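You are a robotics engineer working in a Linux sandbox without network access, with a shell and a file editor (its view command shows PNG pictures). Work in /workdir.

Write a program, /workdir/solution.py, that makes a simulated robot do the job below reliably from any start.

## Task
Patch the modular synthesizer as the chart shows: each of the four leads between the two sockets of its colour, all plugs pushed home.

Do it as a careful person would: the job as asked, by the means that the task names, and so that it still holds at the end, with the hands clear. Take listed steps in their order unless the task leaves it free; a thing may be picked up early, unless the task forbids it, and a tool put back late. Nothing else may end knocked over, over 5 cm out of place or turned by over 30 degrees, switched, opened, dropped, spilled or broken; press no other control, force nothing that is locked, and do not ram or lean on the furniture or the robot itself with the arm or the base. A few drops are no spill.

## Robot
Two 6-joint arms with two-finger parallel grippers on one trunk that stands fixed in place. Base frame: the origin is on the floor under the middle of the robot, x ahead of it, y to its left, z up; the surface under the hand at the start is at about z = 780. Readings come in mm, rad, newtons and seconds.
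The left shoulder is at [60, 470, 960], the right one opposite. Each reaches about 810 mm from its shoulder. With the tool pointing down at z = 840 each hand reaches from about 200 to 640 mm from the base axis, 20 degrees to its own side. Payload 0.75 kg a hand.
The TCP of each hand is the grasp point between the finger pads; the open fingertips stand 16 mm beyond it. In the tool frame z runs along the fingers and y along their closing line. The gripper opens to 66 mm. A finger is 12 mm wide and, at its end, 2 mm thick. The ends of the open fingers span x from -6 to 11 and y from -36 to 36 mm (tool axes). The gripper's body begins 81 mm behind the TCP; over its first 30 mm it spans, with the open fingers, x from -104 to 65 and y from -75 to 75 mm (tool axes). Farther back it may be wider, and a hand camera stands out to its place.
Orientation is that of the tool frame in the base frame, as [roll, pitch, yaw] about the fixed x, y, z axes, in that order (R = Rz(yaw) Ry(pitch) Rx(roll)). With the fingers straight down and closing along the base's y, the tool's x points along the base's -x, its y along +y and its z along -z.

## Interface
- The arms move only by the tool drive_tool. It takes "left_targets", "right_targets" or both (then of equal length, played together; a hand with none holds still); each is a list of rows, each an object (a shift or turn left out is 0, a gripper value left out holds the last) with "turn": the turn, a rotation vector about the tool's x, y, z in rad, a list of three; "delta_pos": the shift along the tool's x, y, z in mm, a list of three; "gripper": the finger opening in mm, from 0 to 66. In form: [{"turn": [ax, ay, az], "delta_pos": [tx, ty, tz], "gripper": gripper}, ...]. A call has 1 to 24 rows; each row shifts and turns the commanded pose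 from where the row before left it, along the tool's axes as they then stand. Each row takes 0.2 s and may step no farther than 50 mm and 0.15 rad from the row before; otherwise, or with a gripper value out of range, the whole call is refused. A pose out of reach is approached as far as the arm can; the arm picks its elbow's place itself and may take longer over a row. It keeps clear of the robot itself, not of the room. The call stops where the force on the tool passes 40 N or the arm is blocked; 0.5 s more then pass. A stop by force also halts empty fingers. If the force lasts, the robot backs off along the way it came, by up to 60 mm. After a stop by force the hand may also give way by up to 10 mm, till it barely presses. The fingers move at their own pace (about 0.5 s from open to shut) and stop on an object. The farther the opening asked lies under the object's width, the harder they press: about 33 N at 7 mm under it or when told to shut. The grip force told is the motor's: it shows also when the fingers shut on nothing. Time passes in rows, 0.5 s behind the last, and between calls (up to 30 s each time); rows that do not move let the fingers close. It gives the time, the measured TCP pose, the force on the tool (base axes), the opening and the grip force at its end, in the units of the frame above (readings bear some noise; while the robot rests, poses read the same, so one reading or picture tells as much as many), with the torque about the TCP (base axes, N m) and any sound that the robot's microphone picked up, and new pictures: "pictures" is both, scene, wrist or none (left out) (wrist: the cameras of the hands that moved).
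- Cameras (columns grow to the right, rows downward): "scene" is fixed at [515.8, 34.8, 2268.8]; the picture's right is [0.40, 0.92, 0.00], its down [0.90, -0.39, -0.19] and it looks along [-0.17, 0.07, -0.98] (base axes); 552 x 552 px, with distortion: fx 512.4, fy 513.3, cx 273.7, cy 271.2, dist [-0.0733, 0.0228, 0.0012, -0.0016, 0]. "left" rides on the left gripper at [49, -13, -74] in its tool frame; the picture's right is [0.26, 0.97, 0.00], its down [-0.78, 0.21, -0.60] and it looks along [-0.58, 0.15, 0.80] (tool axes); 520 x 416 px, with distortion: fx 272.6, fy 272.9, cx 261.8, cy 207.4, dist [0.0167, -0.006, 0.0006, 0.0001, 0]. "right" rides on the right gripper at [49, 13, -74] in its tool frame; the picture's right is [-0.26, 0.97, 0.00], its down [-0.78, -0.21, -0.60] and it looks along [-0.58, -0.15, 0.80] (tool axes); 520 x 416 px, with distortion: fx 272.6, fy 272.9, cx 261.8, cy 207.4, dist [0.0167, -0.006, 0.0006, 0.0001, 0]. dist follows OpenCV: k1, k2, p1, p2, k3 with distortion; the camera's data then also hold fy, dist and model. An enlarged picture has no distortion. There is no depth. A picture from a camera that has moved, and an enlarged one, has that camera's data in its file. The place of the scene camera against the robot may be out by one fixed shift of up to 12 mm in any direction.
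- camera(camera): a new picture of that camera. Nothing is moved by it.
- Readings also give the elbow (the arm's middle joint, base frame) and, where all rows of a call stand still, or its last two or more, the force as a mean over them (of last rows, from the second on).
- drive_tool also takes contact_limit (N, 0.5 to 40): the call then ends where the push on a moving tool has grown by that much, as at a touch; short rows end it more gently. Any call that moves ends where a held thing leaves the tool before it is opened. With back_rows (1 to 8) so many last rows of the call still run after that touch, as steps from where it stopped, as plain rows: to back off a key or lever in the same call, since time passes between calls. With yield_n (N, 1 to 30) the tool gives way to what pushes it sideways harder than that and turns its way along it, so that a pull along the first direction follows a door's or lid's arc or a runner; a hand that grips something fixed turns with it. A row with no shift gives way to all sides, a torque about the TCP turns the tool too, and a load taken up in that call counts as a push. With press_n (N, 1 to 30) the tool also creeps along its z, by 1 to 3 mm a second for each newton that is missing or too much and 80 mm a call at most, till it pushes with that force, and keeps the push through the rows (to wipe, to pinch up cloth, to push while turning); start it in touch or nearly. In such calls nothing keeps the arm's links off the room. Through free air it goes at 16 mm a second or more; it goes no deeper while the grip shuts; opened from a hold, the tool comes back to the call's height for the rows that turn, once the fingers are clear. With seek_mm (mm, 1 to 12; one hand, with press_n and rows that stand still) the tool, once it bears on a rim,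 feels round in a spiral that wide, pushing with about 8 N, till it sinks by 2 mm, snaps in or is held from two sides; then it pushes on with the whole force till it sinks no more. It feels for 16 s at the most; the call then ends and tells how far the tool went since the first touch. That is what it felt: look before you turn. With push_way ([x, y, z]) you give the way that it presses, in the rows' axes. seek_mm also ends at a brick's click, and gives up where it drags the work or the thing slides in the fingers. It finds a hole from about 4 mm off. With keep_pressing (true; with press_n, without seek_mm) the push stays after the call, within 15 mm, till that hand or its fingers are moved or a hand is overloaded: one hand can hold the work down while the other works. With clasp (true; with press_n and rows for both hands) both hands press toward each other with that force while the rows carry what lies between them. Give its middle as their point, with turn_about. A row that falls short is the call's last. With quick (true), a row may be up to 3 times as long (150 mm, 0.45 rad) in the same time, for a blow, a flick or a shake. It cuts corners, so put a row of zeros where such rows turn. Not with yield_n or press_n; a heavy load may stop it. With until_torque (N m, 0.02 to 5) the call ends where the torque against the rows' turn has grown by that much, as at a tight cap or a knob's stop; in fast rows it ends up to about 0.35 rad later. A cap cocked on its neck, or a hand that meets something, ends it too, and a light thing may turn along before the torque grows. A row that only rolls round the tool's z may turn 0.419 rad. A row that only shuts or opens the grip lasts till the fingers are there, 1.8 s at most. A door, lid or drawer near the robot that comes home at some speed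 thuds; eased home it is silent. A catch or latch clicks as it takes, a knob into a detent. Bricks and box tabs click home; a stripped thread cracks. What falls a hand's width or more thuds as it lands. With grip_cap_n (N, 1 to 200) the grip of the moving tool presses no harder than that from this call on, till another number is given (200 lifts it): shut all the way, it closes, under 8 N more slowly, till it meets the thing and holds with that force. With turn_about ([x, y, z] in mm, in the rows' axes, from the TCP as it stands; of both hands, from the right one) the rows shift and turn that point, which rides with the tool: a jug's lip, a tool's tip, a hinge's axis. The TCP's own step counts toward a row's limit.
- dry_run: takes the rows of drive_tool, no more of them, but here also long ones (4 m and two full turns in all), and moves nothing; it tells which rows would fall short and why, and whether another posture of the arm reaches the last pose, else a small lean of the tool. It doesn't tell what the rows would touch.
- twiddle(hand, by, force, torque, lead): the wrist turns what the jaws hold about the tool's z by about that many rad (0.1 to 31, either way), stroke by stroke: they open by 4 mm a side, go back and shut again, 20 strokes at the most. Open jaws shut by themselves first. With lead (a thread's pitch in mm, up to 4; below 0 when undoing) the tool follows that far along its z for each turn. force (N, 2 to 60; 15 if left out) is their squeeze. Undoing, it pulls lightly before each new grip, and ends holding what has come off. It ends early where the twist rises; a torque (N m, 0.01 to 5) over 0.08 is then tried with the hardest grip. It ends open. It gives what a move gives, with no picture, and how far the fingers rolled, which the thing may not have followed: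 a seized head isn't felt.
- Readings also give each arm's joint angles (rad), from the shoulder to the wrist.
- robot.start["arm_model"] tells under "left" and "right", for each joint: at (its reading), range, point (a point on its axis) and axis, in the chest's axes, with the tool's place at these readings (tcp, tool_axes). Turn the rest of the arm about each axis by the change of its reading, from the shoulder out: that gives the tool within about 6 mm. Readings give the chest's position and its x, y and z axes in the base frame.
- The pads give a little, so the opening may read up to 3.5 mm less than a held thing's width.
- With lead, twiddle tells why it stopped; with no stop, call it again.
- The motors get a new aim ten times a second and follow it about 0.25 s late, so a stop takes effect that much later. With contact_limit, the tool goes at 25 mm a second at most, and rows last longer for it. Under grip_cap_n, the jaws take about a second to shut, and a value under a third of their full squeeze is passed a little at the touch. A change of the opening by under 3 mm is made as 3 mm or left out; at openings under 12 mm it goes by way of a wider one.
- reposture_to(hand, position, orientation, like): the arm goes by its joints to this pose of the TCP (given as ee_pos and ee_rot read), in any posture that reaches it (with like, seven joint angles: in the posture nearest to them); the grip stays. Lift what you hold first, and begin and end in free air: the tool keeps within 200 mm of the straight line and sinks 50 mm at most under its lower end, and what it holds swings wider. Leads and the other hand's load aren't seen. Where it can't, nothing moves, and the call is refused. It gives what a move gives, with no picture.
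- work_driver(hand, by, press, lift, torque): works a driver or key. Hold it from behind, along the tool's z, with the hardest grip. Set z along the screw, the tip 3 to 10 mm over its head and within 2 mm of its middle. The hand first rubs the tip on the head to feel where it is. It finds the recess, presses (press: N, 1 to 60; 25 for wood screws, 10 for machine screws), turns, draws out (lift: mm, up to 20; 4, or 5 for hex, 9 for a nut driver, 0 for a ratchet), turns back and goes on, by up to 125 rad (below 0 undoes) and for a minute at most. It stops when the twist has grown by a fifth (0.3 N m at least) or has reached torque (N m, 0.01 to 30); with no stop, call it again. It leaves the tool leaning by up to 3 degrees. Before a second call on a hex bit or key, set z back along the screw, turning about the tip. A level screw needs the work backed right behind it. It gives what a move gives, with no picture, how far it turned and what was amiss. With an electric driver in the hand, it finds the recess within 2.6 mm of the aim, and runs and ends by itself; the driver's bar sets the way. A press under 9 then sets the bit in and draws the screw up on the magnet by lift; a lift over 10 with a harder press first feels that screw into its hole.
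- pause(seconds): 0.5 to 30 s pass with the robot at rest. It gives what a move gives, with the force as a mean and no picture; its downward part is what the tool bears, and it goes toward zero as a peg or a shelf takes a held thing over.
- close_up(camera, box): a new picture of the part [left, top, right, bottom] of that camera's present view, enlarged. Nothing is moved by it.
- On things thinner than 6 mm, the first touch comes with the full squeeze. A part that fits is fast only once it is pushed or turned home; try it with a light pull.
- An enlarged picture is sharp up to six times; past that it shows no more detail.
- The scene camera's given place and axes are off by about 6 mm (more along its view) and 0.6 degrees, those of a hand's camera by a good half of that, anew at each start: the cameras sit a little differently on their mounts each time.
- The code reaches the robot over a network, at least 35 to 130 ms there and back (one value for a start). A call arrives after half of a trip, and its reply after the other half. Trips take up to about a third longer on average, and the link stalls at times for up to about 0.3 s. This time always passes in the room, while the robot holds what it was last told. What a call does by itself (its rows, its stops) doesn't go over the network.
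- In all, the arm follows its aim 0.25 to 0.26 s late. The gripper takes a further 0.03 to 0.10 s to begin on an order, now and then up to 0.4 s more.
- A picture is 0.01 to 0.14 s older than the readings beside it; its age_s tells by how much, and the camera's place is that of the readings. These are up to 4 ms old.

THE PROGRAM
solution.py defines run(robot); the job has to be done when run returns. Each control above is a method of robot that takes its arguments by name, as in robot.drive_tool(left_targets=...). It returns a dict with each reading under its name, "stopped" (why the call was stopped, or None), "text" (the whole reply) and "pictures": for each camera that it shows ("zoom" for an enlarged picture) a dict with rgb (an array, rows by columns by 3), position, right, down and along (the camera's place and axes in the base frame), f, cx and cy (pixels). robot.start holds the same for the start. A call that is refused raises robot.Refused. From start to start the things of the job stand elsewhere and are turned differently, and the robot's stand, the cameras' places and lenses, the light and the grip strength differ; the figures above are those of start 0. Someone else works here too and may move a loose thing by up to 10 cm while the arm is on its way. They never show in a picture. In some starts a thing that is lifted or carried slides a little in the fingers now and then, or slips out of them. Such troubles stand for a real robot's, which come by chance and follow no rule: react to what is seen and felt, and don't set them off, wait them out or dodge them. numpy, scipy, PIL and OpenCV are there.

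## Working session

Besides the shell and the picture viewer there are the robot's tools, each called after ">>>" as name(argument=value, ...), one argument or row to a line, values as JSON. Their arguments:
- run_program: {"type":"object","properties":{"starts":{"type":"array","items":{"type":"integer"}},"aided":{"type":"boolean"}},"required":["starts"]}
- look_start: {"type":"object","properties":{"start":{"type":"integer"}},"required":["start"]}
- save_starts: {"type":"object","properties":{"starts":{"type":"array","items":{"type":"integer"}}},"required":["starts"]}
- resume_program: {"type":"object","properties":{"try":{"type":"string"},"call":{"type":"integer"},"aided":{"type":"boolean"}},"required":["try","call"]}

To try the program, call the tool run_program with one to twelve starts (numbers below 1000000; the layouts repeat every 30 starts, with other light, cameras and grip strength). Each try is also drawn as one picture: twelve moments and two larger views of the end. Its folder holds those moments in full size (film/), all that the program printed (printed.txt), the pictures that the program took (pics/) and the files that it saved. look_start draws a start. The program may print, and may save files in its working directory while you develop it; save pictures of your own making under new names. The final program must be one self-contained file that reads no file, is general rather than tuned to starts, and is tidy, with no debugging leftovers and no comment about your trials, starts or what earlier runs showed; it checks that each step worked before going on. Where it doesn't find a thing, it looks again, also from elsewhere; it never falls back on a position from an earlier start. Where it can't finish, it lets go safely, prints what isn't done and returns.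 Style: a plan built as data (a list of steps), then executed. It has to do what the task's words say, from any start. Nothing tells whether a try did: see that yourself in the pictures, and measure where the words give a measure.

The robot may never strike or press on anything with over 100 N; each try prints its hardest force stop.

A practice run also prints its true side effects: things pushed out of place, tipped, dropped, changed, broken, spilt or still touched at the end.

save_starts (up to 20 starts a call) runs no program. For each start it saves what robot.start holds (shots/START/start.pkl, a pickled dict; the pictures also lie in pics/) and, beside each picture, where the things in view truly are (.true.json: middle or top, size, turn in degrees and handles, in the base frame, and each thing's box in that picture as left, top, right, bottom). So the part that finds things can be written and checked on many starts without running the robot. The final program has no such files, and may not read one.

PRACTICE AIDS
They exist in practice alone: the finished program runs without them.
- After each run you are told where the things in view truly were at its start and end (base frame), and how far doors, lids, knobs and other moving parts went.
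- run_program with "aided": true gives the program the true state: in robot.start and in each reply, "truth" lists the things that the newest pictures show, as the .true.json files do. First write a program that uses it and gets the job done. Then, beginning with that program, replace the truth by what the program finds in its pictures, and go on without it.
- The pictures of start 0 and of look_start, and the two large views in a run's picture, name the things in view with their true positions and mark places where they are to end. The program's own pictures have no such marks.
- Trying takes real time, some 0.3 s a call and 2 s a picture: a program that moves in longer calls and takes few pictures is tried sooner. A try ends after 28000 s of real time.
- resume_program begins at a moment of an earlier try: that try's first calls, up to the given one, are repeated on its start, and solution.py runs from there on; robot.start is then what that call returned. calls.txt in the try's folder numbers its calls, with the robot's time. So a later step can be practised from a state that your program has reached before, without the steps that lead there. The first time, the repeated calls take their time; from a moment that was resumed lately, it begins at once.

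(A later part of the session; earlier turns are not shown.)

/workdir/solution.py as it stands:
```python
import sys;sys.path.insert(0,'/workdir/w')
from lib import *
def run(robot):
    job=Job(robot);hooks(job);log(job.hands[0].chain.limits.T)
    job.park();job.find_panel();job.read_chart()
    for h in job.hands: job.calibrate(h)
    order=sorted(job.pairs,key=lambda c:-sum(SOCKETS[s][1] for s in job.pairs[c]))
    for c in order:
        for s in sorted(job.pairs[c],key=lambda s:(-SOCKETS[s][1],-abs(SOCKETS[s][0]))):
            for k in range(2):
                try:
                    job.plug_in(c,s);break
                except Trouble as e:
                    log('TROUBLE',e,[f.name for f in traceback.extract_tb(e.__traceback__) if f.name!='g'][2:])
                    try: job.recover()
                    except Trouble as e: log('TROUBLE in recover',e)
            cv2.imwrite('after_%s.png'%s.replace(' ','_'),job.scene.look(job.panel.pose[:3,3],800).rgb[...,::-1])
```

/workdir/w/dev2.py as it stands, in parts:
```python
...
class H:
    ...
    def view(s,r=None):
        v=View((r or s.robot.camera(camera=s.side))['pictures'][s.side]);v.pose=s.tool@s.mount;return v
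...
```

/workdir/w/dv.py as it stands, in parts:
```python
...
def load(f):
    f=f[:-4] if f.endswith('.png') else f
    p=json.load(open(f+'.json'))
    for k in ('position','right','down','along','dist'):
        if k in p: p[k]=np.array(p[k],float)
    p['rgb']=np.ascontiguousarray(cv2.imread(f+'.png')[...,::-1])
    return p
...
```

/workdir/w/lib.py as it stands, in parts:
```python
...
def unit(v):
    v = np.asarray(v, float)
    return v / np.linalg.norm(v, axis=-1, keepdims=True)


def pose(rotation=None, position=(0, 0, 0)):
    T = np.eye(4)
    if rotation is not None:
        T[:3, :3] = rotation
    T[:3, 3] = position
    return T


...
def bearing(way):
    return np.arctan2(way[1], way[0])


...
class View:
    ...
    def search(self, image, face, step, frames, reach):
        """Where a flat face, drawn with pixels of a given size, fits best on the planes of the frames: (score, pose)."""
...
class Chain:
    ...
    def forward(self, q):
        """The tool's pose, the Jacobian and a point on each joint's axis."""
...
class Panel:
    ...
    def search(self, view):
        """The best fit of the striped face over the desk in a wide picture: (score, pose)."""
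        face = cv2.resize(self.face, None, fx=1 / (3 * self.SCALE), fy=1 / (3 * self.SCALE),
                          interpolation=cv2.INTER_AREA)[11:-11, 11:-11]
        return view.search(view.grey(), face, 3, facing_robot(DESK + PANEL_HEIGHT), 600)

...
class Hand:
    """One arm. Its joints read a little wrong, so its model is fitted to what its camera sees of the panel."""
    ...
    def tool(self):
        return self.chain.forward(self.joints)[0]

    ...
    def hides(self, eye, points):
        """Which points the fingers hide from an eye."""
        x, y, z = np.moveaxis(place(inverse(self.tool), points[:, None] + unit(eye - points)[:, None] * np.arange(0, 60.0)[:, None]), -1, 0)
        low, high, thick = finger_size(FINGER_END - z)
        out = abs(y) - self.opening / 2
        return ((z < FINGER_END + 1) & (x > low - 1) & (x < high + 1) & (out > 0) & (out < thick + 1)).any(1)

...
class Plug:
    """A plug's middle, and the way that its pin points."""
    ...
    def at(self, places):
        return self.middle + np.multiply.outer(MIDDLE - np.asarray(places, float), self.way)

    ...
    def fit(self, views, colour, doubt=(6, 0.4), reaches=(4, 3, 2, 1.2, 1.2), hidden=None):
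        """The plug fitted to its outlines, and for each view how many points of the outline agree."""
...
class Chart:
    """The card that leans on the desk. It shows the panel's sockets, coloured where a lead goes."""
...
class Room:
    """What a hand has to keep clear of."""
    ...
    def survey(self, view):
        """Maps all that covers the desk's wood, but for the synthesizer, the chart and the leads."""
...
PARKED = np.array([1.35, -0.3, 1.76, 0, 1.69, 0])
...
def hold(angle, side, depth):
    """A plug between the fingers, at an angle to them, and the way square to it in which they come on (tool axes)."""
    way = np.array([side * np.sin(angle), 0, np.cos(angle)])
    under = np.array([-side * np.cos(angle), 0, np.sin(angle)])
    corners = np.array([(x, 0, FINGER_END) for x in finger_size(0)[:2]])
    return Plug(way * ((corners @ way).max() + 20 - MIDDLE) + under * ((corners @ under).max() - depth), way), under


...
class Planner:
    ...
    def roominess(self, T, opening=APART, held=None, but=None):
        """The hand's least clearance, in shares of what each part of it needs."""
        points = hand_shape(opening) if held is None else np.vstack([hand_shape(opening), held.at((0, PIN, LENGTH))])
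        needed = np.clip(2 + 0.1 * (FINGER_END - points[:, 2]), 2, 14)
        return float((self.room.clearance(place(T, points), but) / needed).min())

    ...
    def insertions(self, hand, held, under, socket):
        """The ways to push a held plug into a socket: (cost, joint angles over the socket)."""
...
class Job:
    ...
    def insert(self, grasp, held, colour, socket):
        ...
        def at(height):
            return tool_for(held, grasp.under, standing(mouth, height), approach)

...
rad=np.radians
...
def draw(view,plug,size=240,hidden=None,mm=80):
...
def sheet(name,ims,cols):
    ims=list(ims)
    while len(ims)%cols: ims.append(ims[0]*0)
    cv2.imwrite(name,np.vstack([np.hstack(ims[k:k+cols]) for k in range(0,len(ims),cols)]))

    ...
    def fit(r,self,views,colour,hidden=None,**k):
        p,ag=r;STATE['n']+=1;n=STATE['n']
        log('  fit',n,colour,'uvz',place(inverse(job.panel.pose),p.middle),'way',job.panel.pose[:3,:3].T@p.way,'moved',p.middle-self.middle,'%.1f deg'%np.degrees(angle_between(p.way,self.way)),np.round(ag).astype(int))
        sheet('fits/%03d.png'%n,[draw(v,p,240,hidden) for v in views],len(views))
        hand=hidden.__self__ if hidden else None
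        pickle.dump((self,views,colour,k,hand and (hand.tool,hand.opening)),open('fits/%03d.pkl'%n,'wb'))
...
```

View /workdir/w/m0.png

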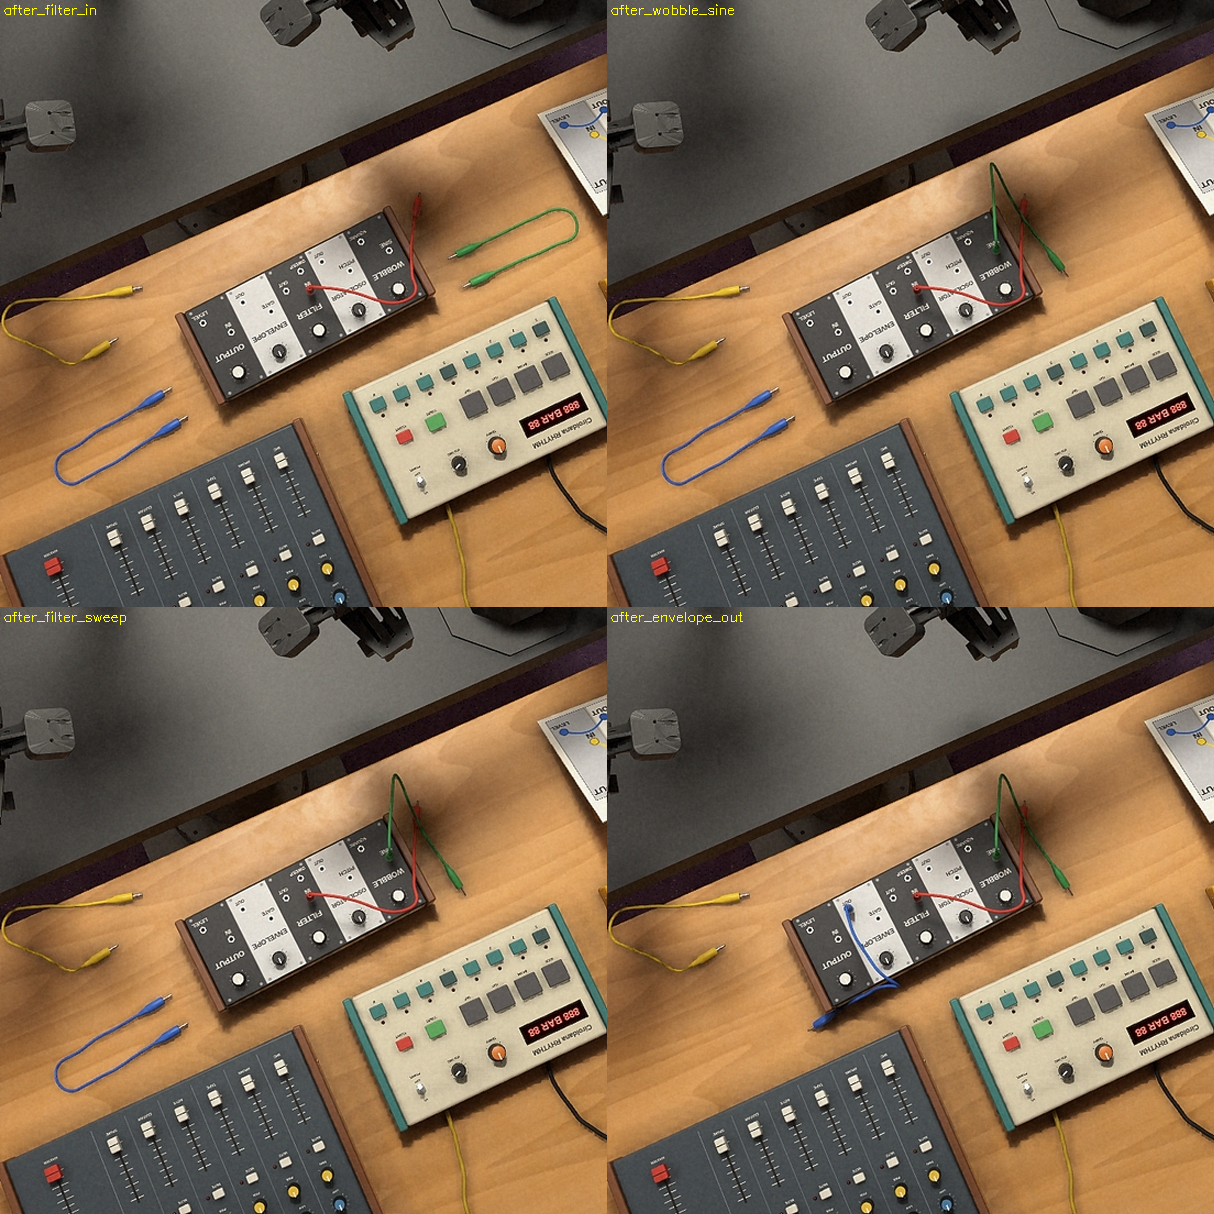

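View /workdir/w/m1.png

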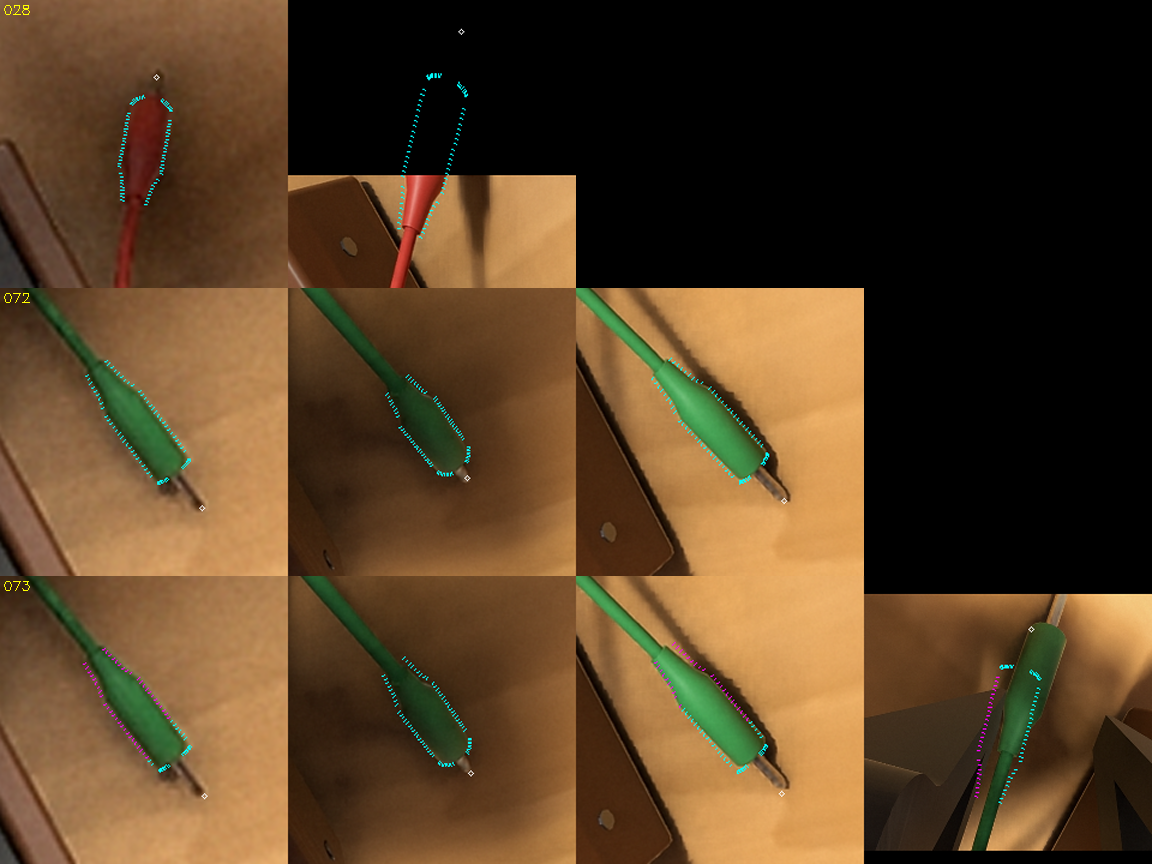

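```bash
cd /tmp; cat > /workdir/w/t9.py <<'E'
import sys;sys.path.insert(0,'/workdir/w')
from lib import *
ims=[]
for n in (11,83,91):
    plug,views,colour,k,(tool,op)=pickle.load(open('/workdir/runs/027_start0/fits/%03d.pkl'%n,'rb'))
    class H: pass
    h=H();h.tool=tool;h.opening=op
    hid=lambda e,p:Hand.hides(h,e,p)
    p,ag=plug.fit(views,colour,hidden=hid,**k)
    print(n,ag,[v.offset for v in views],[np.linalg.norm(v.pose[:3,3]-p.middle) for v in views],[unit(p.middle-v.pose[:3,3])@tool[:3,:3] for v in views])
    for v in views:
        q=Plug(p.at(14),p.way)
        im=draw(v,p,400,hid,62);ims.append(im)
sheet('/workdir/w/m0.png',ims[0::2]+ims[1::2],3)
E
python /workdir/w/t9.py; grep -n -B3 -E "fit (11|83|91) " /workdir/runs/027_start0/log.txt | grep locate
```

```text
11 [35.218721698342726, 14.923949182033539] [array([ 0., -0.,  0.]), array([-0.,  0., -0.])] [np.float64(278.308029604051), np.float64(93.26669961529595)] [array([ 0.34, -0.88,  0.33]), array([-0.48, -0.09,  0.87])]
83 [32.278693336212726, 16.851136765706872] [array([ 0.01, -0.01,  0.01]), array([-0.01,  0.01, -0.01])] [np.float64(349.2093971776502), np.float64(92.39853362352336)] [array([-0.18,  0.81,  0.56]), array([-0.43, -0.1 ,  0.9 ])]
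91 [49.229228985513544, 24.0] [array([-0.  , -0.  ,  0.01]), array([ 0.  ,  0.  , -0.01])] [np.float64(350.33273746062866), np.float64(97.04027405848657)] [array([ 0.4 , -0.86,  0.31]), array([-0.47, -0.09,  0.88])]
45-  locate 64 [0.59 0.19 0.16] [ 0.11  0.01 -0.12]
46-  locate 55 [ 0.02 -0.07  0.16] [ 0.03  0.1  -0.08]
213-  locate 27 [ 0.22 -0.2  -0.03] [ 0.05 -0.04 -0.14]
214-  locate 21 [-0.53 -0.17 -0.26] [-0.03 -0.17 -0.04]
255-  locate 46 [0.07 0.15 0.18] [ 0.09 -0.09 -0.08]
256-  locate 37 [-0.05 -0.26  0.18] [ 0.04  0.14 -0.05]
```

View /workdir/w/m0.png

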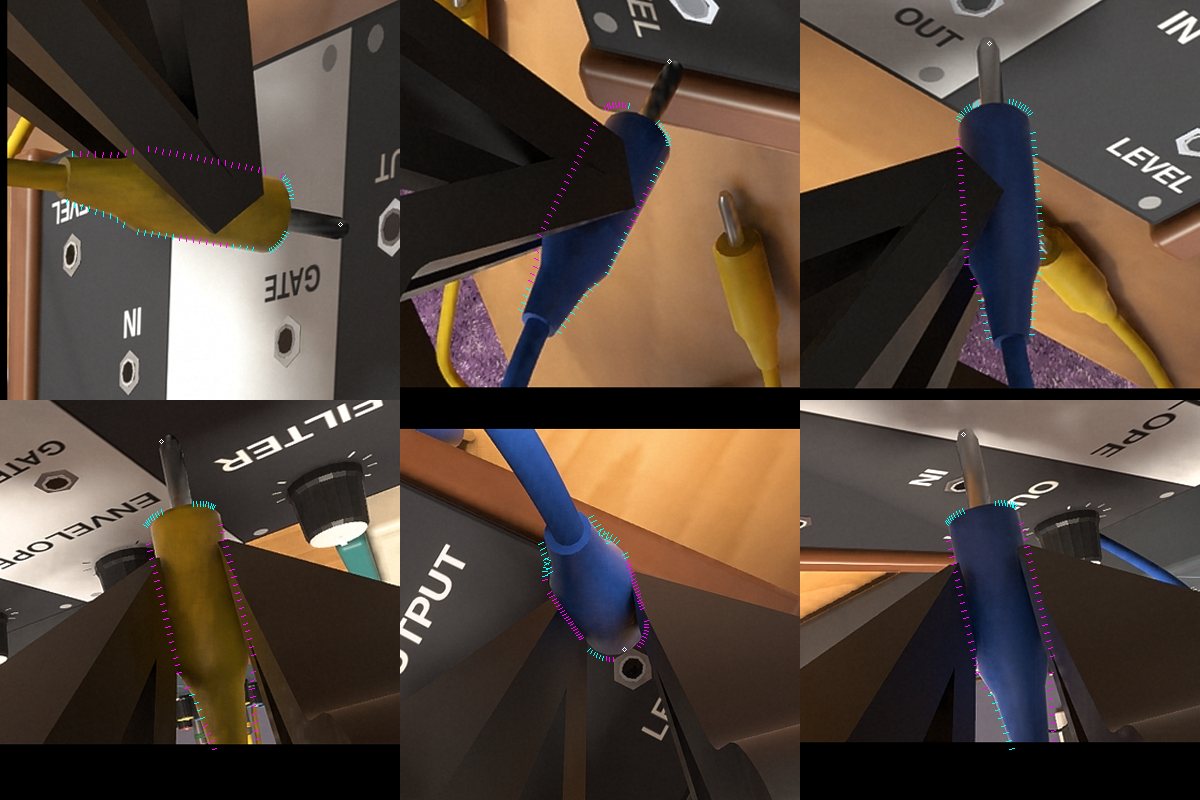

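```bash
cd /workdir; cat w/t8.py
grep -n -i "dry" runs/*/calls.txt | head -5; head -c 1500 runs/027_start0/calls.txt; python - <<'E'
import pickle
s=pickle.load(open('/workdir/shots/0/start.pkl','rb'));print(s.keys());print(s['text'][:1500])
E
ls shots
```

```text
import sys;sys.path.insert(0,'/workdir/w')
from lib import *
for n,c,sock in ((2,'red','filter in'),(17,'red','filter in'),(14,'yellow','output in'),(5,'red','filter in'),(5,'green','filter sweep')):
    S=pickle.load(open('/workdir/runs/02%d_start%d/survey.pkl'%(3 if n==5 else 4,n),'rb'));P=S['P'];w=S['wide'];C=Chart();C.search(w);R=Room(P,C);R.survey(w);H=S['H'];PL=Planner(R,H)
    k=int(c=='yellow');sv=S['side'][k];h=H[k];plugs=[]
    for px in blobs(sv,c,P.pose[:3,3]-45*UP):
        d=sv.ray(px);e=sv.pose[:3,3];mid=e+np.outer((np.array([785.5,785.6])-e[2])/d[2],d)
        g=Plug.guess([sv],c,mid);plugs.append(Plug(mid[0],g.way*[1,1,0]))
    print(n,c,[(p.middle[:2],p.way[:2]) for p in plugs],P.socket(sock))
    for side in (-1,1):
        for d in (38,45,52,60):
            info=[]
            for p in plugs[:2]:
                T=tool_for(*hold(rad(d),side,4.5),p,-UP);info.append(('%.1f'%PL.roominess(shifted(T,2.5*UP)),h.posture(T)))
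            print(' ',side,d,info,'ins',[(int(np.degrees(bearing(h.chain.forward(q)[0][:3,2]))),round(float(c_),1)) for c_,q in PL.insertions(h,*hold(rad(d),side,5),sock)][:8])
runs/004_start0/calls.txt:31:31 28.5 s dry_run
runs/025_start14/calls.txt:3:3 6.6 s dry_run
runs/025_start14/calls.txt:4:4 6.6 s dry_run
runs/025_start14/calls.txt:5:5 6.7 s dry_run
runs/025_start14/calls.txt:6:6 6.7 s dry_run
1 4.3 s drive_tool
2 8.3 s drive_tool
3 8.4 s camera
4 9.2 s close_up
5 9.3 s close_up
6 10.1 s camera
7 11.6 s close_up
8 14.7 s drive_tool
9 14.8 s camera
10 20.5 s drive_tool
11 21.3 s drive_tool
12 21.3 s camera
13 27.0 s drive_tool
14 27.1 s camera
15 32.8 s drive_tool
16 35.5 s drive_tool
17 35.5 s camera
18 39.6 s drive_tool
19 43.5 s drive_tool
20 43.5 s camera
21 49.2 s drive_tool
22 51.0 s drive_tool
23 51.0 s camera
24 56.8 s drive_tool
25 61.4 s drive_tool
26 61.4 s camera
27 66.3 s drive_tool
28 66.4 s camera
29 71.7 s drive_tool
30 71.7 s close_up
31 75.3 s drive_tool
32 75.4 s close_up
33 80.0 s drive_tool
34 80.0 s close_up
35 86.8 s drive_tool
36 89.0 s drive_tool
37 90.3 s drive_tool
38 90.4 s close_up
39 92.0 s drive_tool
40 92.8 s drive_tool
41 94.5 s drive_tool
42 96.7 s drive_tool
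43 102.2 s drive_tool
44 105.1 s drive_tool
45 106.3 s drive_tool
46 107.6 s drive_tool
47 109.0 s drive_tool
48 110.6 s drive_tool
49 116.0 s drive_tool
50 119.0 s drive_tool
51 121.2 s drive_tool
52 122.7 s drive_tool
53 128.1 s drive_tool
54 129.2 s drive_tool
55 129.2 s close_up
56 132.4 s drive_tool
57 132.5 s close_up
58 137.2 s drive_tool
59 137.5 s close_up
60 145.0 s drive_tool
61 146.7 s drive_tool
62 147.9 s drive_tool
63 147.9 s close_up
64 149.3 s drive_tool
65 150.1 s drive_tool
66 151.1 s drive_tool
67 151.8 s drive_tool
68 153.6 s drive_tool
69 155.3 s drive_tool
70 160.8 s drive_tool
71 162.1 s drive_tool
72 163.3 s drive_tool
73 164.6 s drive_tool
74 166.0 s ddict_keys(['stopped', 'text', 'clock', 'left_ee_pos', 'left_ee_rot', 'left_force', 'left_torque', 'left_opening', 'left_gripper_force', 'left_joint angles', 'left_elbow', 'right_ee_pos', 'right_ee_rot', 'right_force', 'right_torque', 'right_opening', 'right_gripper_force', 'right_joint angles', 'right_elbow', 'chest position', 'chest axes', 'pictures', 'arm_model'])
clock: 0.0
left_ee_pos: [313.4, 165.5, 1061.0]
left_ee_rot: [3.124, -0.014, 3.138]
left_force: [0.0, -0.1, -1.3]
left_torque: [0.0, 0.0, -0.03]
left_opening: 66.0
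left_gripper_force: 0.1
left_joint angles: [0.876, 0.14, 0.0, 1.391, 0.0, 1.634, 0.873]
left_elbow: [124.0, 392.8, 1249.0]
right_ee_pos: [334.3, -112.3, 1009.0]
right_ee_rot: [-3.125, -0.014, -3.135]
right_force: [0.1, 0.1, -0.1]
right_torque: [0.0, -0.01, -0.02]
right_opening: 66.0
right_gripper_force: 0.1
right_joint angles: [0.916, 0.335, 0.0, 1.285, 0.002, 1.541, 0.908]
right_elbow: [154.0, -347.0, 1223.8]
chest position: [0.0, 0.0, 960.2]
chest axes: [[1.0, 0.0, 0.0], [0.0, 1.0, 0.0], [0.0, 0.0, 1.0]]
0
1
10
11
12
13
14
15
16
17
18
19
2
3
4
5
6
7
8
9
```

```bash
cd /workdir; cat runs/025_start14/log.txt | cut -c1-400 | head -30; cat runs/025_start14/solution.py | head -30; cat > w/bench.py <<'E'
import sys;sys.path.insert(0,'/workdir/w')
from lib import *
def world(n):
    S=pickle.load(open('/workdir/runs/02%d_start%d/survey.pkl'%(3 if n in(0,5) else 4,n),'rb'));P=S['P'];w=S['wide'];C=Chart();C.search(w);R=Room(P,C);R.survey(w);H=S['H']
    for h in H: h.joints=PARKED.copy();h.opening=24
    return S,P,R,H,Planner(R,H)
N=(0,5,2,4,7,9,14,17)
E
cat > w/t10.py <<'E'
from bench import *
for n in N:
    S,P,R,H,PL=world(n);print('start',n,P.pose[:3,3],np.degrees(bearing(P.pose[:3,0])))
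    for sock,hi in (('wobble sine',0),('filter sweep',0),('filter out',1),('output level',1)):
        s=''
        for side in (-1,1):
            for d in (30,45,60,75):
                ins=list(PL.insertions(H[hi],*hold(rad(d),side,5),sock))
                az=[int(round(np.degrees(bearing(H[hi].chain.forward(q)[0][:3,2]))))*H[hi].sign for c,q in ins if c<3]
                s+=' %s%d:%s'%('BA'[side>0],d,'%d[%d,%d]'%(len(az),min(az),max(az)) if az else '-')
        print('  %-13s'%sock,s)
E
cd /tmp; PYTHONPATH=/workdir/w python /workdir/w/t10.py
```

```text
120 left hand would fall short: row 2 (row 2: the arm would meet the robot's body; short by 61.0 mm and 0.0 rad; no clear posture reaches the last pose from here)
150 left hand would fall short: row 2 (row 2: the arm would meet the robot's body; short by 61.0 mm and 0.0 rad; no clear posture reaches the last pose from here)
170 left hand would fall short: row 2 (row 2: the arm would meet the robot's body; short by 61.0 mm and 0.0 rad; no clear posture reaches the last pose from here)
180 left hand would fall short: row 2 (row 2: the arm would meet the robot's body; short by 61.0 mm and 0.0 rad; no clear posture reaches the last pose from here)
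190 left hand would fall short: row 2 (row 2: the arm would meet the robot's body; short by 28.0 mm and 0.0 rad; no clear posture reaches the last pose from here; it does with the tool turned by [0.0, 0.262, 0.0] rad about the base ax
200 every row is in reach
210 every row is in reach
220 every row is in reach
rail 300 every row is in reach
rail 270 every row is in reach
rail 250 every row is in reach
rail 230 left hand would fall short: row 2 (row 2: the arm would meet the robot's body; short by 28.0 mm and 0.0 rad; no clear posture reaches the last pose from here; it does with the tool turned by [0.0, 0.175, -0.192] rad about the base
rail 210 left hand would fall short: row 2 (row 2: the arm would meet the robot's body; short by 55.0 mm and 0.0 rad; no clear posture reaches the last pose from here)
import sys;sys.path.insert(0,'/workdir/w')
from lib import *
def run(robot):
    h=Hand(robot,'left');r=Hand(robot,'right');r.go(PARKED)
    def dry(Ts):
        rows=[];c=h.command
        for T in Ts:
            d=inverse(c)@T;rows.append({'delta_pos':d[:3,3].tolist(),'turn':spin_of(d[:3,:3]).tolist()});c=T
        return robot.dry_run(left_targets=rows)['text']
    h.go(h.posture(pose(DOWN,[250,200,980])))
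    for x in (120,150,170,180,190,200,210,220):
        log(x,dry([pose(DOWN,[x,200,980]),pose(DOWN,[x,200,790])])[:230])
    for x in (300,270,250,230,210):
        R=lean(rad(-90),rad(45),-1)
        log('rail',x,dry([at(R,[x,200,900]),at(R,[x,200,785])])[:230])
    h.go(h.posture(pose(DOWN,[300,200,1000])))
    q=next(h.viewpoints(np.array([170,250,830.]),slope(rad(170),rad(50)),230),None)
    if q is not None: h.go(q);h.look()Traceback (most recent call last):
  File "/workdir/w/t10.py", line 1, in <module>
    from bench import *
  File "/workdir/w/bench.py", line 2, in <module>
    from lib import *
  File "/workdir/w/lib.py", line 6, in <module>
    import cv2
ModuleNotFoundError: No module named 'cv2'
```

```bash
cd /tmp; python /workdir/w/t10.py; python -c "import numba" ; which gcc g++ cc
```

```text
start 0 [362.13  33.99 830.  ] -87.0
  wobble sine    B30:29[-180,168] B45:10[-132,84] B60:6[-120,48] B75:- A30:26[-168,180] A45:22[-168,180] A60:11[-144,60] A75:4[-120,-84]
  filter sweep   B30:16[-168,180] B45:7[-156,-84] B60:- B75:- A30:23[-180,168] A45:16[-168,48] A60:4[-96,36] A75:-
  filter out     B30:16[-156,36] B45:6[-144,-84] B60:- B75:- A30:17[-156,36] A45:12[-144,24] A60:8[-96,24] A75:-
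  output level   B30:29[-168,180] B45:11[-156,72] B60:5[-132,-84] B75:- A30:27[-168,180] A45:20[-168,180] A60:12[-156,48] A75:4[-120,-84]
start 5 [524.79 -80.67 830.  ] -81.0
  wobble sine    B30:11[-108,24] B45:5[-108,-60] B60:4[-108,-72] B75:- A30:12[-108,24] A45:10[-108,24] A60:5[-108,-60] A75:3[-96,-72]
  filter sweep   B30:1[-36,-36] B45:2[-84,-72] B60:- B75:- A30:2[-60,-48] A45:7[-84,-12] A60:5[-84,-12] A75:-
  filter out     B30:13[-120,36] B45:11[-108,36] B60:3[-60,12] B75:- A30:14[-120,36] A45:12[-120,36] A60:10[-108,36] A75:3[-12,12]
  output level   B30:19[-144,84] B45:12[-120,72] B60:7[-108,48] B75:- A30:20[-144,84] A45:16[-132,72] A60:13[-120,60] A75:6[-108,24]
start 2 [ 432.02 -134.02  830.  ] -84.0
  wobble sine    B30:13[-132,24] B45:9[-132,24] B60:8[-120,24] B75:- A30:14[-132,24] A45:12[-132,24] A60:12[-132,24] A75:3[-108,-84]
  filter sweep   B30:3[-84,-36] B45:7[-96,-12] B60:2[-36,-24] B75:- A30:5[-84,-36] A45:8[-108,-24] A60:5[-96,-12] A75:-
  filter out     B30:27[-168,180] B45:12[-132,72] B60:3[24,48] B75:- A30:27[-168,180] A45:20[-168,84] A60:8[-96,60] A75:-
  output level   B30:28[-168,180] B45:14[-132,96] B60:6[-120,-60] B75:- A30:25[-180,168] A45:25[-168,180] A60:14[-144,84] A75:6[-120,-60]
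start 4 [366.84  55.88 830.  ] -93.0
  wobble sine    B30:28[-168,180] B45:12[-120,84] B60:6[-108,48] B75:- A30:25[-180,168] A45:25[-168,180] A60:14[-132,72] A75:4[-120,-84]
  filter sweep   B30:24[-168,180] B45:10[-168,72] B60:- B75:- A30:28[-168,180] A45:20[-180,72] A60:7[-108,12] A75:-
  filter out     B30:13[-144,12] B45:6[-144,-84] B60:- B75:- A30:14[-144,12] A45:12[-144,12] A60:4[-96,12] A75:-
  output level   B30:21[-168,180] B45:10[-168,180] B60:6[-144,-84] B75:- A30:27[-180,168] A45:18[-180,60] A60:7[-144,48] A75:3[-120,-96]
start 7 [ 364.19 -120.04  830.  ] -84.0
  wobble sine    B30:17[-156,48] B45:7[-144,-72] B60:5[-132,-84] B75:- A30:18[-156,48] A45:14[-144,36] A60:11[-132,24] A75:2[-96,-84]
  filter sweep   B30:5[-108,-36] B45:4[-108,-72] B60:- B75:- A30:9[-108,-12] A45:10[-120,-12] A60:4[-96,-36] A75:-
  filter out     B30:28[-180,168] B45:15[-180,168] B60:1[48,48] B75:- A30:25[-168,180] A45:24[-168,180] A60:10[-96,60] A75:-
  output level   B30:27[-168,180] B45:20[-180,168] B60:7[-132,48] B75:- A30:23[-180,168] A45:24[-180,168] A60:18[-156,96] A75:3[-120,-96]
start 9 [343.  -40.5 830. ] -90.0
  wobble sine    B30:29[-180,168] B45:11[-168,60] B60:5[-132,-84] B75:- A30:27[-168,180] A45:20[-168,180] A60:13[-144,48] A75:3[-120,-96]
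  filter sweep   B30:9[-156,-48] B45:7[-156,-84] B60:- B75:- A30:18[-168,36] A45:9[-156,-36] A60:3[-108,-84] A75:-
  filter out     B30:19[-168,180] B45:10[-180,60] B60:- B75:- A30:26[-180,168] A45:18[-180,60] A60:5[-96,48] A75:-
  output level   B30:21[-180,168] B45:17[-180,168] B60:6[-144,-84] B75:- A30:24[-180,168] A45:19[-168,180] A60:10[-156,72] A75:3[-120,-96]
start 14 [380.09  22.14 830.  ] -93.0
  wobble sine    B30:29[-168,180] B45:15[-132,72] B60:7[-120,48] B75:- A30:27[-168,180] A45:20[-168,180] A60:15[-144,60] A75:5[-120,-72]
  filter sweep   B30:18[-168,48] B45:7[-156,-84] B60:- B75:- A30:19[-168,48] A45:14[-156,36] A60:10[-108,36] A75:-
  filter out     B30:16[-156,36] B45:6[-132,-36] B60:- B75:- A30:17[-156,36] A45:13[-144,24] A60:8[-96,24] A75:-
  output level   B30:29[-180,168] B45:10[-144,72] B60:5[-120,60] B75:- A30:27[-168,180] A45:21[-168,180] A60:10[-144,60] A75:4[-120,-84]
start 17 [530.67 -29.27 830.  ] -87.0
  wobble sine    B30:13[-120,36] B45:7[-120,-12] B60:7[-120,-12] B75:- A30:14[-120,36] A45:12[-120,36] A60:8[-120,36] A75:4[-96,-12]
  filter sweep   B30:8[-96,0] B45:5[-108,-60] B60:- B75:- A30:9[-96,0] A45:10[-108,12] A60:3[-96,-72] A75:-
  filter out     B30:11[-108,24] B45:5[-108,-60] B60:1[-60,-60] B75:- A30:12[-108,24] A45:11[-108,24] A60:4[-96,-60] A75:-
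  output level   B30:18[-144,72] B45:11[-132,60] B60:8[-120,0] B75:- A30:19[-144,72] A45:15[-132,60] A60:10[-132,48] A75:4[-108,-72]Traceback (most recent call last):
  File "<string>", line 1, in <module>
    import numba
ModuleNotFoundError: No module named 'numba'
which: no gcc in (/usr/local/sbin:/usr/local/bin:/usr/sbin:/usr/bin:/sbin:/bin)
which: no g++ in (/usr/local/sbin:/usr/local/bin:/usr/sbin:/usr/bin:/sbin:/bin)
which: no cc in (/usr/local/sbin:/usr/local/bin:/usr/sbin:/usr/bin:/sbin:/bin)
```

```bash
cd /workdir; cat > w/t10.py <<'E'
from bench import *
orders={'a':[('filter out',1),('output in',1),('filter in',0),('oscillator out',0),('wobble sine',0),('filter sweep',0),('envelope out',1),('output level',1)],
'b':[('filter sweep',0),('wobble sine',0),('filter in',0),('oscillator out',0),('filter out',1),('output in',1),('envelope out',1),('output level',1)]}
for n in N:
    S,P,R,H,PL=world(n);print('start',n,P.pose[:3,3])
    for name,order in orders.items():
      R.filled={};s=''
      for sock,hi in order:
        s+=' | '+sock.split()[1][:4]
        for side,d in ((-1,45),(1,30),(1,40),(1,52)):
            ins=list(PL.insertions(H[hi],*hold(rad(d),side,5),sock))
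            s+=' %d'%sum(c<2 for c,q in ins)
        R.filled[sock]='x'
      print(' ',name,s)
E
cd /tmp; python /workdir/w/t10.py; python - <<'E'
import json,glob
for n in range(20):
    t=json.load(open(glob.glob('/workdir/shots/%d/pics/*scene.true.json'%n)[0]))
    if n==0: print(json.dumps(t)[:2500])
E
```

```text
start 0 [362.13  33.99 830.  ]
  a  | out 4 15 14 8 | in 7 22 16 12 | in 5 12 10 7 | out 7 19 16 17 | sine 6 25 18 12 | swee 0 2 3 5 | out 0 10 9 8 | leve 7 17 16 16
  b  | swee 5 21 16 12 | sine 7 25 19 13 | in 1 7 5 2 | out 2 12 6 7 | out 4 10 9 4 | in 6 22 16 12 | out 0 10 9 8 | leve 7 17 16 16
start 5 [524.79 -80.67 830.  ]
  a  | out 10 14 14 10 | in 10 16 12 10 | in 2 0 3 5 | out 4 6 8 7 | sine 5 12 12 10 | swee 0 0 0 0 | out 5 11 8 7 | leve 8 16 13 11
  b  | swee 1 0 6 6 | sine 5 12 12 10 | in 0 0 0 0 | out 1 5 5 4 | out 5 7 7 5 | in 8 16 12 9 | out 5 11 8 7 | leve 8 16 13 11
start 2 [ 432.02 -134.02  830.  ]
  a  | out 10 27 20 15 | in 10 26 16 10 | in 4 1 7 3 | out 7 9 9 6 | sine 9 14 12 11 | swee 0 0 0 0 | out 2 11 8 6 | leve 8 15 15 15
  b  | swee 5 5 7 4 | sine 9 14 12 11 | in 0 0 0 0 | out 4 7 5 3 | out 5 9 9 7 | in 9 26 16 9 | out 2 11 8 6 | leve 8 15 15 15
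start 4 [366.84  55.88 830.  ]
  a  | out 4 14 12 7 | in 7 21 16 12 | in 6 15 11 6 | out 8 17 16 17 | sine 7 24 16 13 | swee 0 1 3 5 | out 0 10 9 1 | leve 7 18 15 7
  b  | swee 3 26 20 16 | sine 8 24 19 15 | in 1 9 6 2 | out 1 11 5 6 | out 4 9 9 5 | in 6 21 16 11 | out 0 10 9 1 | leve 7 18 15 7
start 7 [ 364.19 -120.04  830.  ]
  a  | out 13 24 23 17 | in 13 24 16 14 | in 5 6 8 5 | out 5 11 12 9 | sine 7 17 15 12 | swee 0 0 0 0 | out 2 8 8 6 | leve 9 14 15 15
  b  | swee 2 8 10 6 | sine 7 17 15 12 | in 1 0 1 0 | out 0 10 6 5 | out 8 7 8 8 | in 11 24 16 13 | out 2 8 8 6 | leve 9 14 15 15
start 9 [343.  -40.5 830. ]
  a  | out 9 25 18 13 | in 10 24 19 14 | in 5 11 10 6 | out 8 18 17 8 | sine 9 26 18 13 | swee 0 1 3 0 | out 2 12 11 1 | leve 8 16 15 9
  b  | swee 4 18 14 5 | sine 10 26 19 14 | in 1 6 4 2 | out 3 12 7 2 | out 6 9 8 6 | in 10 24 19 13 | out 2 12 11 1 | leve 8 16 15 9
start 14 [380.09  22.14 830.  ]
  a  | out 5 17 14 10 | in 8 24 16 12 | in 7 11 8 6 | out 8 18 17 15 | sine 11 27 16 12 | swee 0 1 3 4 | out 0 11 9 7 | leve 7 18 15 14
  b  | swee 3 19 15 11 | sine 12 27 17 14 | in 2 6 3 2 | out 1 12 6 4 | out 5 9 9 7 | in 6 24 16 11 | out 0 11 9 7 | leve 7 18 15 14
start 17 [530.67 -29.27 830.  ]
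  a  | out 5 11 12 8 | in 8 15 14 11 | in 2 5 7 4 | out 5 11 11 4 | sine 7 14 12 10 | swee 0 0 1 0 | out 3 10 10 2 | leve 9 16 14 14
  b  | swee 4 9 9 3 | sine 7 14 12 10 | in 0 0 0 1 | out 1 8 7 0 | out 5 7 7 5 | in 8 15 14 11 | out 3 10 10 2 | leve 9 16 14 14
{"time_s": 0.0, "things": [{"name": "red patch lead", "centre": [263.0, 360.0, 783.0], "corners": [[317.0, 306.0, 785.0], [254.0, 417.0, 782.0], [219.0, 402.0, 782.0], [278.0, 285.0, 785.0]], "top_z": 785.0, "box": [326, 223, 357, 264]}, {"name": "red patch plug", "centre": [289.0, 265.0, 785.0], "size": [10.0, 10.0, 51.0], "yaw": -131.0, "tilt": 90, "foot_top_z": [780.0, 790.0]}, {"name": "red patch plug", "centre": [328.0, 286.0, 785.0], "size": [10.0, 10.0, 51.0], "yaw": -134.0, "tilt": 90, "foot_top_z": [780.0, 790.0], "box": [322, 264, 333, 278]}, {"name": "green patch lead", "centre": [407.0, 354.0, 783.0], "corners": [[429.0, 281.0, 785.0], [424.0, 413.0, 782.0], [393.0, 413.0, 782.0], [385.0, 280.0, 785.0]], "top_z": 785.0, "box": [335, 272, 381, 303]}, {"name": "green patch plug", "centre": [386.0, 257.0, 785.0], "size": [10.0, 10.0, 51.0], "yaw": -163.0, "tilt": 90, "foot_top_z": [780.0, 790.0], "box": [321, 288, 335, 296]}, {"name": "green patch plug", "centre": [430.0, 257.0, 785.0], "size": [10.0, 10.0, 51.0], "yaw": -168.0, "tilt": 90, "foot_top_z": [780.0, 790.0], "box": [326, 302, 342, 310]}, {"name": "yellow patch lead", "centre": [250.0, -332.0, 783.0], "corners": [[288.0, -266.0, 785.0], [245.0, -256.0, 785.0], [224.0, -386.0, 782.0], [257.0, -390.0, 782.0]], "top_z": 785.0, "box": [102, 320, 148, 346]}, {"name": "yellow patch plug", "centre": [251.0, -233.0, 785.0], "size": [10.0, 10.0, 51.0], "yaw": 175.0, "tilt": 90, "foot_top_z": [780.0, 790.0]}, {"name": "yellow patch plug", "centre": [294.0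, -243.0, 785.0], "size": [10.0, 10.0, 51.0], "yaw": -147.0, "tilt": 90, "foot_top_z": [780.0, 790.0], "box": [148, 333, 156, 338]}, {"name": "blue patch lead", "centre": [426.0, -301.0, 783.0], "corners": [[448.0, -360.0, 782.0], [440.0, -225.0, 785.0], [396.0, -231.0, 785.0], [416.0, -361.0, 782.0]], "top_z": 785.0, "box": [135, 366, 181, 403]}, {"name": "blue patch plug", "centre": [393.0, -207.0, 785.0], "size": [10.0, 10.0, 51.0], "yaw": -163.0, "tilt": 90, "foot_top_z": [780.0, 790.0], "box": [173, 358, 186, 367]}, {"name": "blue patch plug", "centre": [437.0, -202.0, 785.0], "size": [10.0, 10.0, 51.0], "yaw": -154.0, "tilt": 90, "foot_top_z": [780.0, 790.0], "box": [181, 370, 197, 380]}, {"name": "output knob", "centre": [412.0, -88.0, 838.0], "handles": [[412.0, -88.0, 839.0]], "moves": "turns", "axis": [0.0, 0.0, -1.0], "pivot": [412.0, -88.0, 830.0], "now": -0.0, "shut_open": [-135.0, 135.0], "box": [217, 346, 224, 353]}, {"name": "enve
```

```bash
cd /workdir; cat > w/t10.py <<'E'
from bench import *
import lib
Planner.roominess.__defaults__=(15,None,None);lib.APART=15
cases={'in|0':('filter in',[]),'in|sw,si':('filter in',['filter sweep','wobble sine']),'sw|0':('filter sweep',[]),'sw|in':('filter sweep',['filter in']),'sw|in,oo':('filter sweep',['filter in','oscillator out']),'oo|all':('oscillator out',['filter in','filter sweep','wobble sine']),'out|all':('filter out',['filter in','filter sweep','wobble sine','oscillator out'])}
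for n in N:
    S,P,R,H,PL=world(n);s='start %d %s'%(n,P.pose[:2,3].astype(int))
    for name,(sock,f) in cases.items():
        R.filled={k:'x' for k in f};h=H[sock=='filter out']
        s+=' | '+name
        for side,d in ((-1,45),(1,30),(1,40),(1,52)):
            ins=list(PL.insertions(h,*hold(rad(d),side,5),sock))
            s+=' %.1f'%min([c for c,q in ins]+[99])
    print(s)
c=H[0].chain;print(c.wrist,[np.linalg.norm(c.points[a]-c.points[b]) for a,b in((1,2),(2,4))])
for q2 in (.1,.3,.5,.7,.9,2.4,2.6,2.8,3): T,_,p=c.forward([0,0,q2,0,1,0]);print(q2,np.linalg.norm(p[4]-p[1]).round())
E
cd /tmp; python /workdir/w/t10.py; python - <<'E'
import json,glob
for n in range(20):
    t=json.load(open(glob.glob('/workdir/shots/%d/pics/*scene.true.json'%n)[0]))
    print(n,[(x['centre'][:2]) for x in t['things'] if 'synth' in x['name']],end='; ')
E
```

```text
start 0 [362  33] | in|0 0.0 0.0 0.0 0.0 | in|sw,si 1.6 0.0 0.0 0.0 | sw|0 1.3 0.0 0.0 0.0 | sw|in 1.6 0.0 0.0 0.0 | sw|in,oo 99.0 0.0 0.0 0.0 | oo|all 1.1 0.0 0.0 0.0 | out|all 1.5 0.0 0.0 0.0
start 5 [524 -80] | in|0 1.0 99.0 0.7 0.3 | in|sw,si 99.0 99.0 4.5 4.1 | sw|0 1.6 2.7 0.0 0.0 | sw|in 1.6 2.7 0.0 0.0 | sw|in,oo 5.0 99.0 3.4 2.7 | oo|all 1.5 0.0 0.0 0.0 | out|all 0.9 0.0 0.0 0.0
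start 2 [ 432 -134] | in|0 0.2 1.2 0.0 0.2 | in|sw,si 99.0 3.7 4.2 99.0 | sw|0 0.0 0.0 0.0 0.0 | sw|in 0.0 0.0 0.0 0.0 | sw|in,oo 3.6 99.0 3.1 2.4 | oo|all 0.0 0.0 0.0 0.0 | out|all 1.4 0.0 0.0 0.0
start 4 [366  55] | in|0 0.4 0.0 0.0 0.0 | in|sw,si 1.6 0.0 0.0 0.4 | sw|0 1.3 0.0 0.0 0.0 | sw|in 1.6 0.0 0.0 0.0 | sw|in,oo 2.5 0.0 0.0 0.0 | oo|all 1.3 0.0 0.0 0.0 | out|all 1.7 0.0 0.0 0.0
start 7 [ 364 -120] | in|0 0.1 0.0 0.0 0.0 | in|sw,si 1.7 1.0 0.9 2.1 | sw|0 1.6 0.0 0.0 0.0 | sw|in 1.6 0.0 0.0 0.0 | sw|in,oo 99.0 3.1 2.5 0.6 | oo|all 99.0 0.0 0.0 0.0 | out|all 0.0 0.0 0.0 0.0
start 9 [343 -40] | in|0 0.0 0.0 0.0 0.0 | in|sw,si 0.0 0.0 0.0 0.5 | sw|0 0.8 0.0 0.0 0.1 | sw|in 1.7 0.0 0.0 0.1 | sw|in,oo 99.0 0.0 0.0 99.0 | oo|all 0.0 0.0 0.0 1.6 | out|all 0.0 0.0 0.0 0.0
start 14 [380  22] | in|0 0.0 0.0 0.0 0.0 | in|sw,si 1.6 0.0 0.0 1.6 | sw|0 1.6 0.0 0.0 0.0 | sw|in 1.6 0.0 0.0 0.0 | sw|in,oo 99.0 0.0 0.0 0.0 | oo|all 1.3 0.0 0.0 0.0 | out|all 1.6 0.0 0.0 0.0
start 17 [530 -29] | in|0 1.5 0.0 0.0 0.0 | in|sw,si 99.0 1.5 3.8 99.0 | sw|0 1.5 0.0 0.0 0.0 | sw|in 1.5 0.0 0.0 0.0 | sw|in,oo 3.4 1.1 0.0 3.5 | oo|all 1.8 0.0 0.0 3.5 | out|all 1.0 0.0 0.0 0.0
199.7365334606913 [np.float64(305.8340236141166), np.float64(300.0116331077847)]
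0.1 605.0
0.3 605.0
0.5 599.0
0.7 587.0
0.9 569.0
2.4 273.0
2.6 218.0
2.8 161.0
3 101.0
0 []; 1 []; 2 []; 3 []; 4 [[364.0, 65.0]]; 5 []; 6 [[488.0, -73.0]]; 7 [[356.0, -126.0]]; 8 [[530.0, -84.0]]; 9 [[332.0, -32.0]]; 10 [[420.0, -127.0]]; 11 []; 12 [[388.0, 21.0]]; 13 [[499.0, -135.0]]; 14 []; 15 [[505.0, -76.0]]; 16 []; 17 []; 18 []; 19 [[494.0, -39.0]]; 
```

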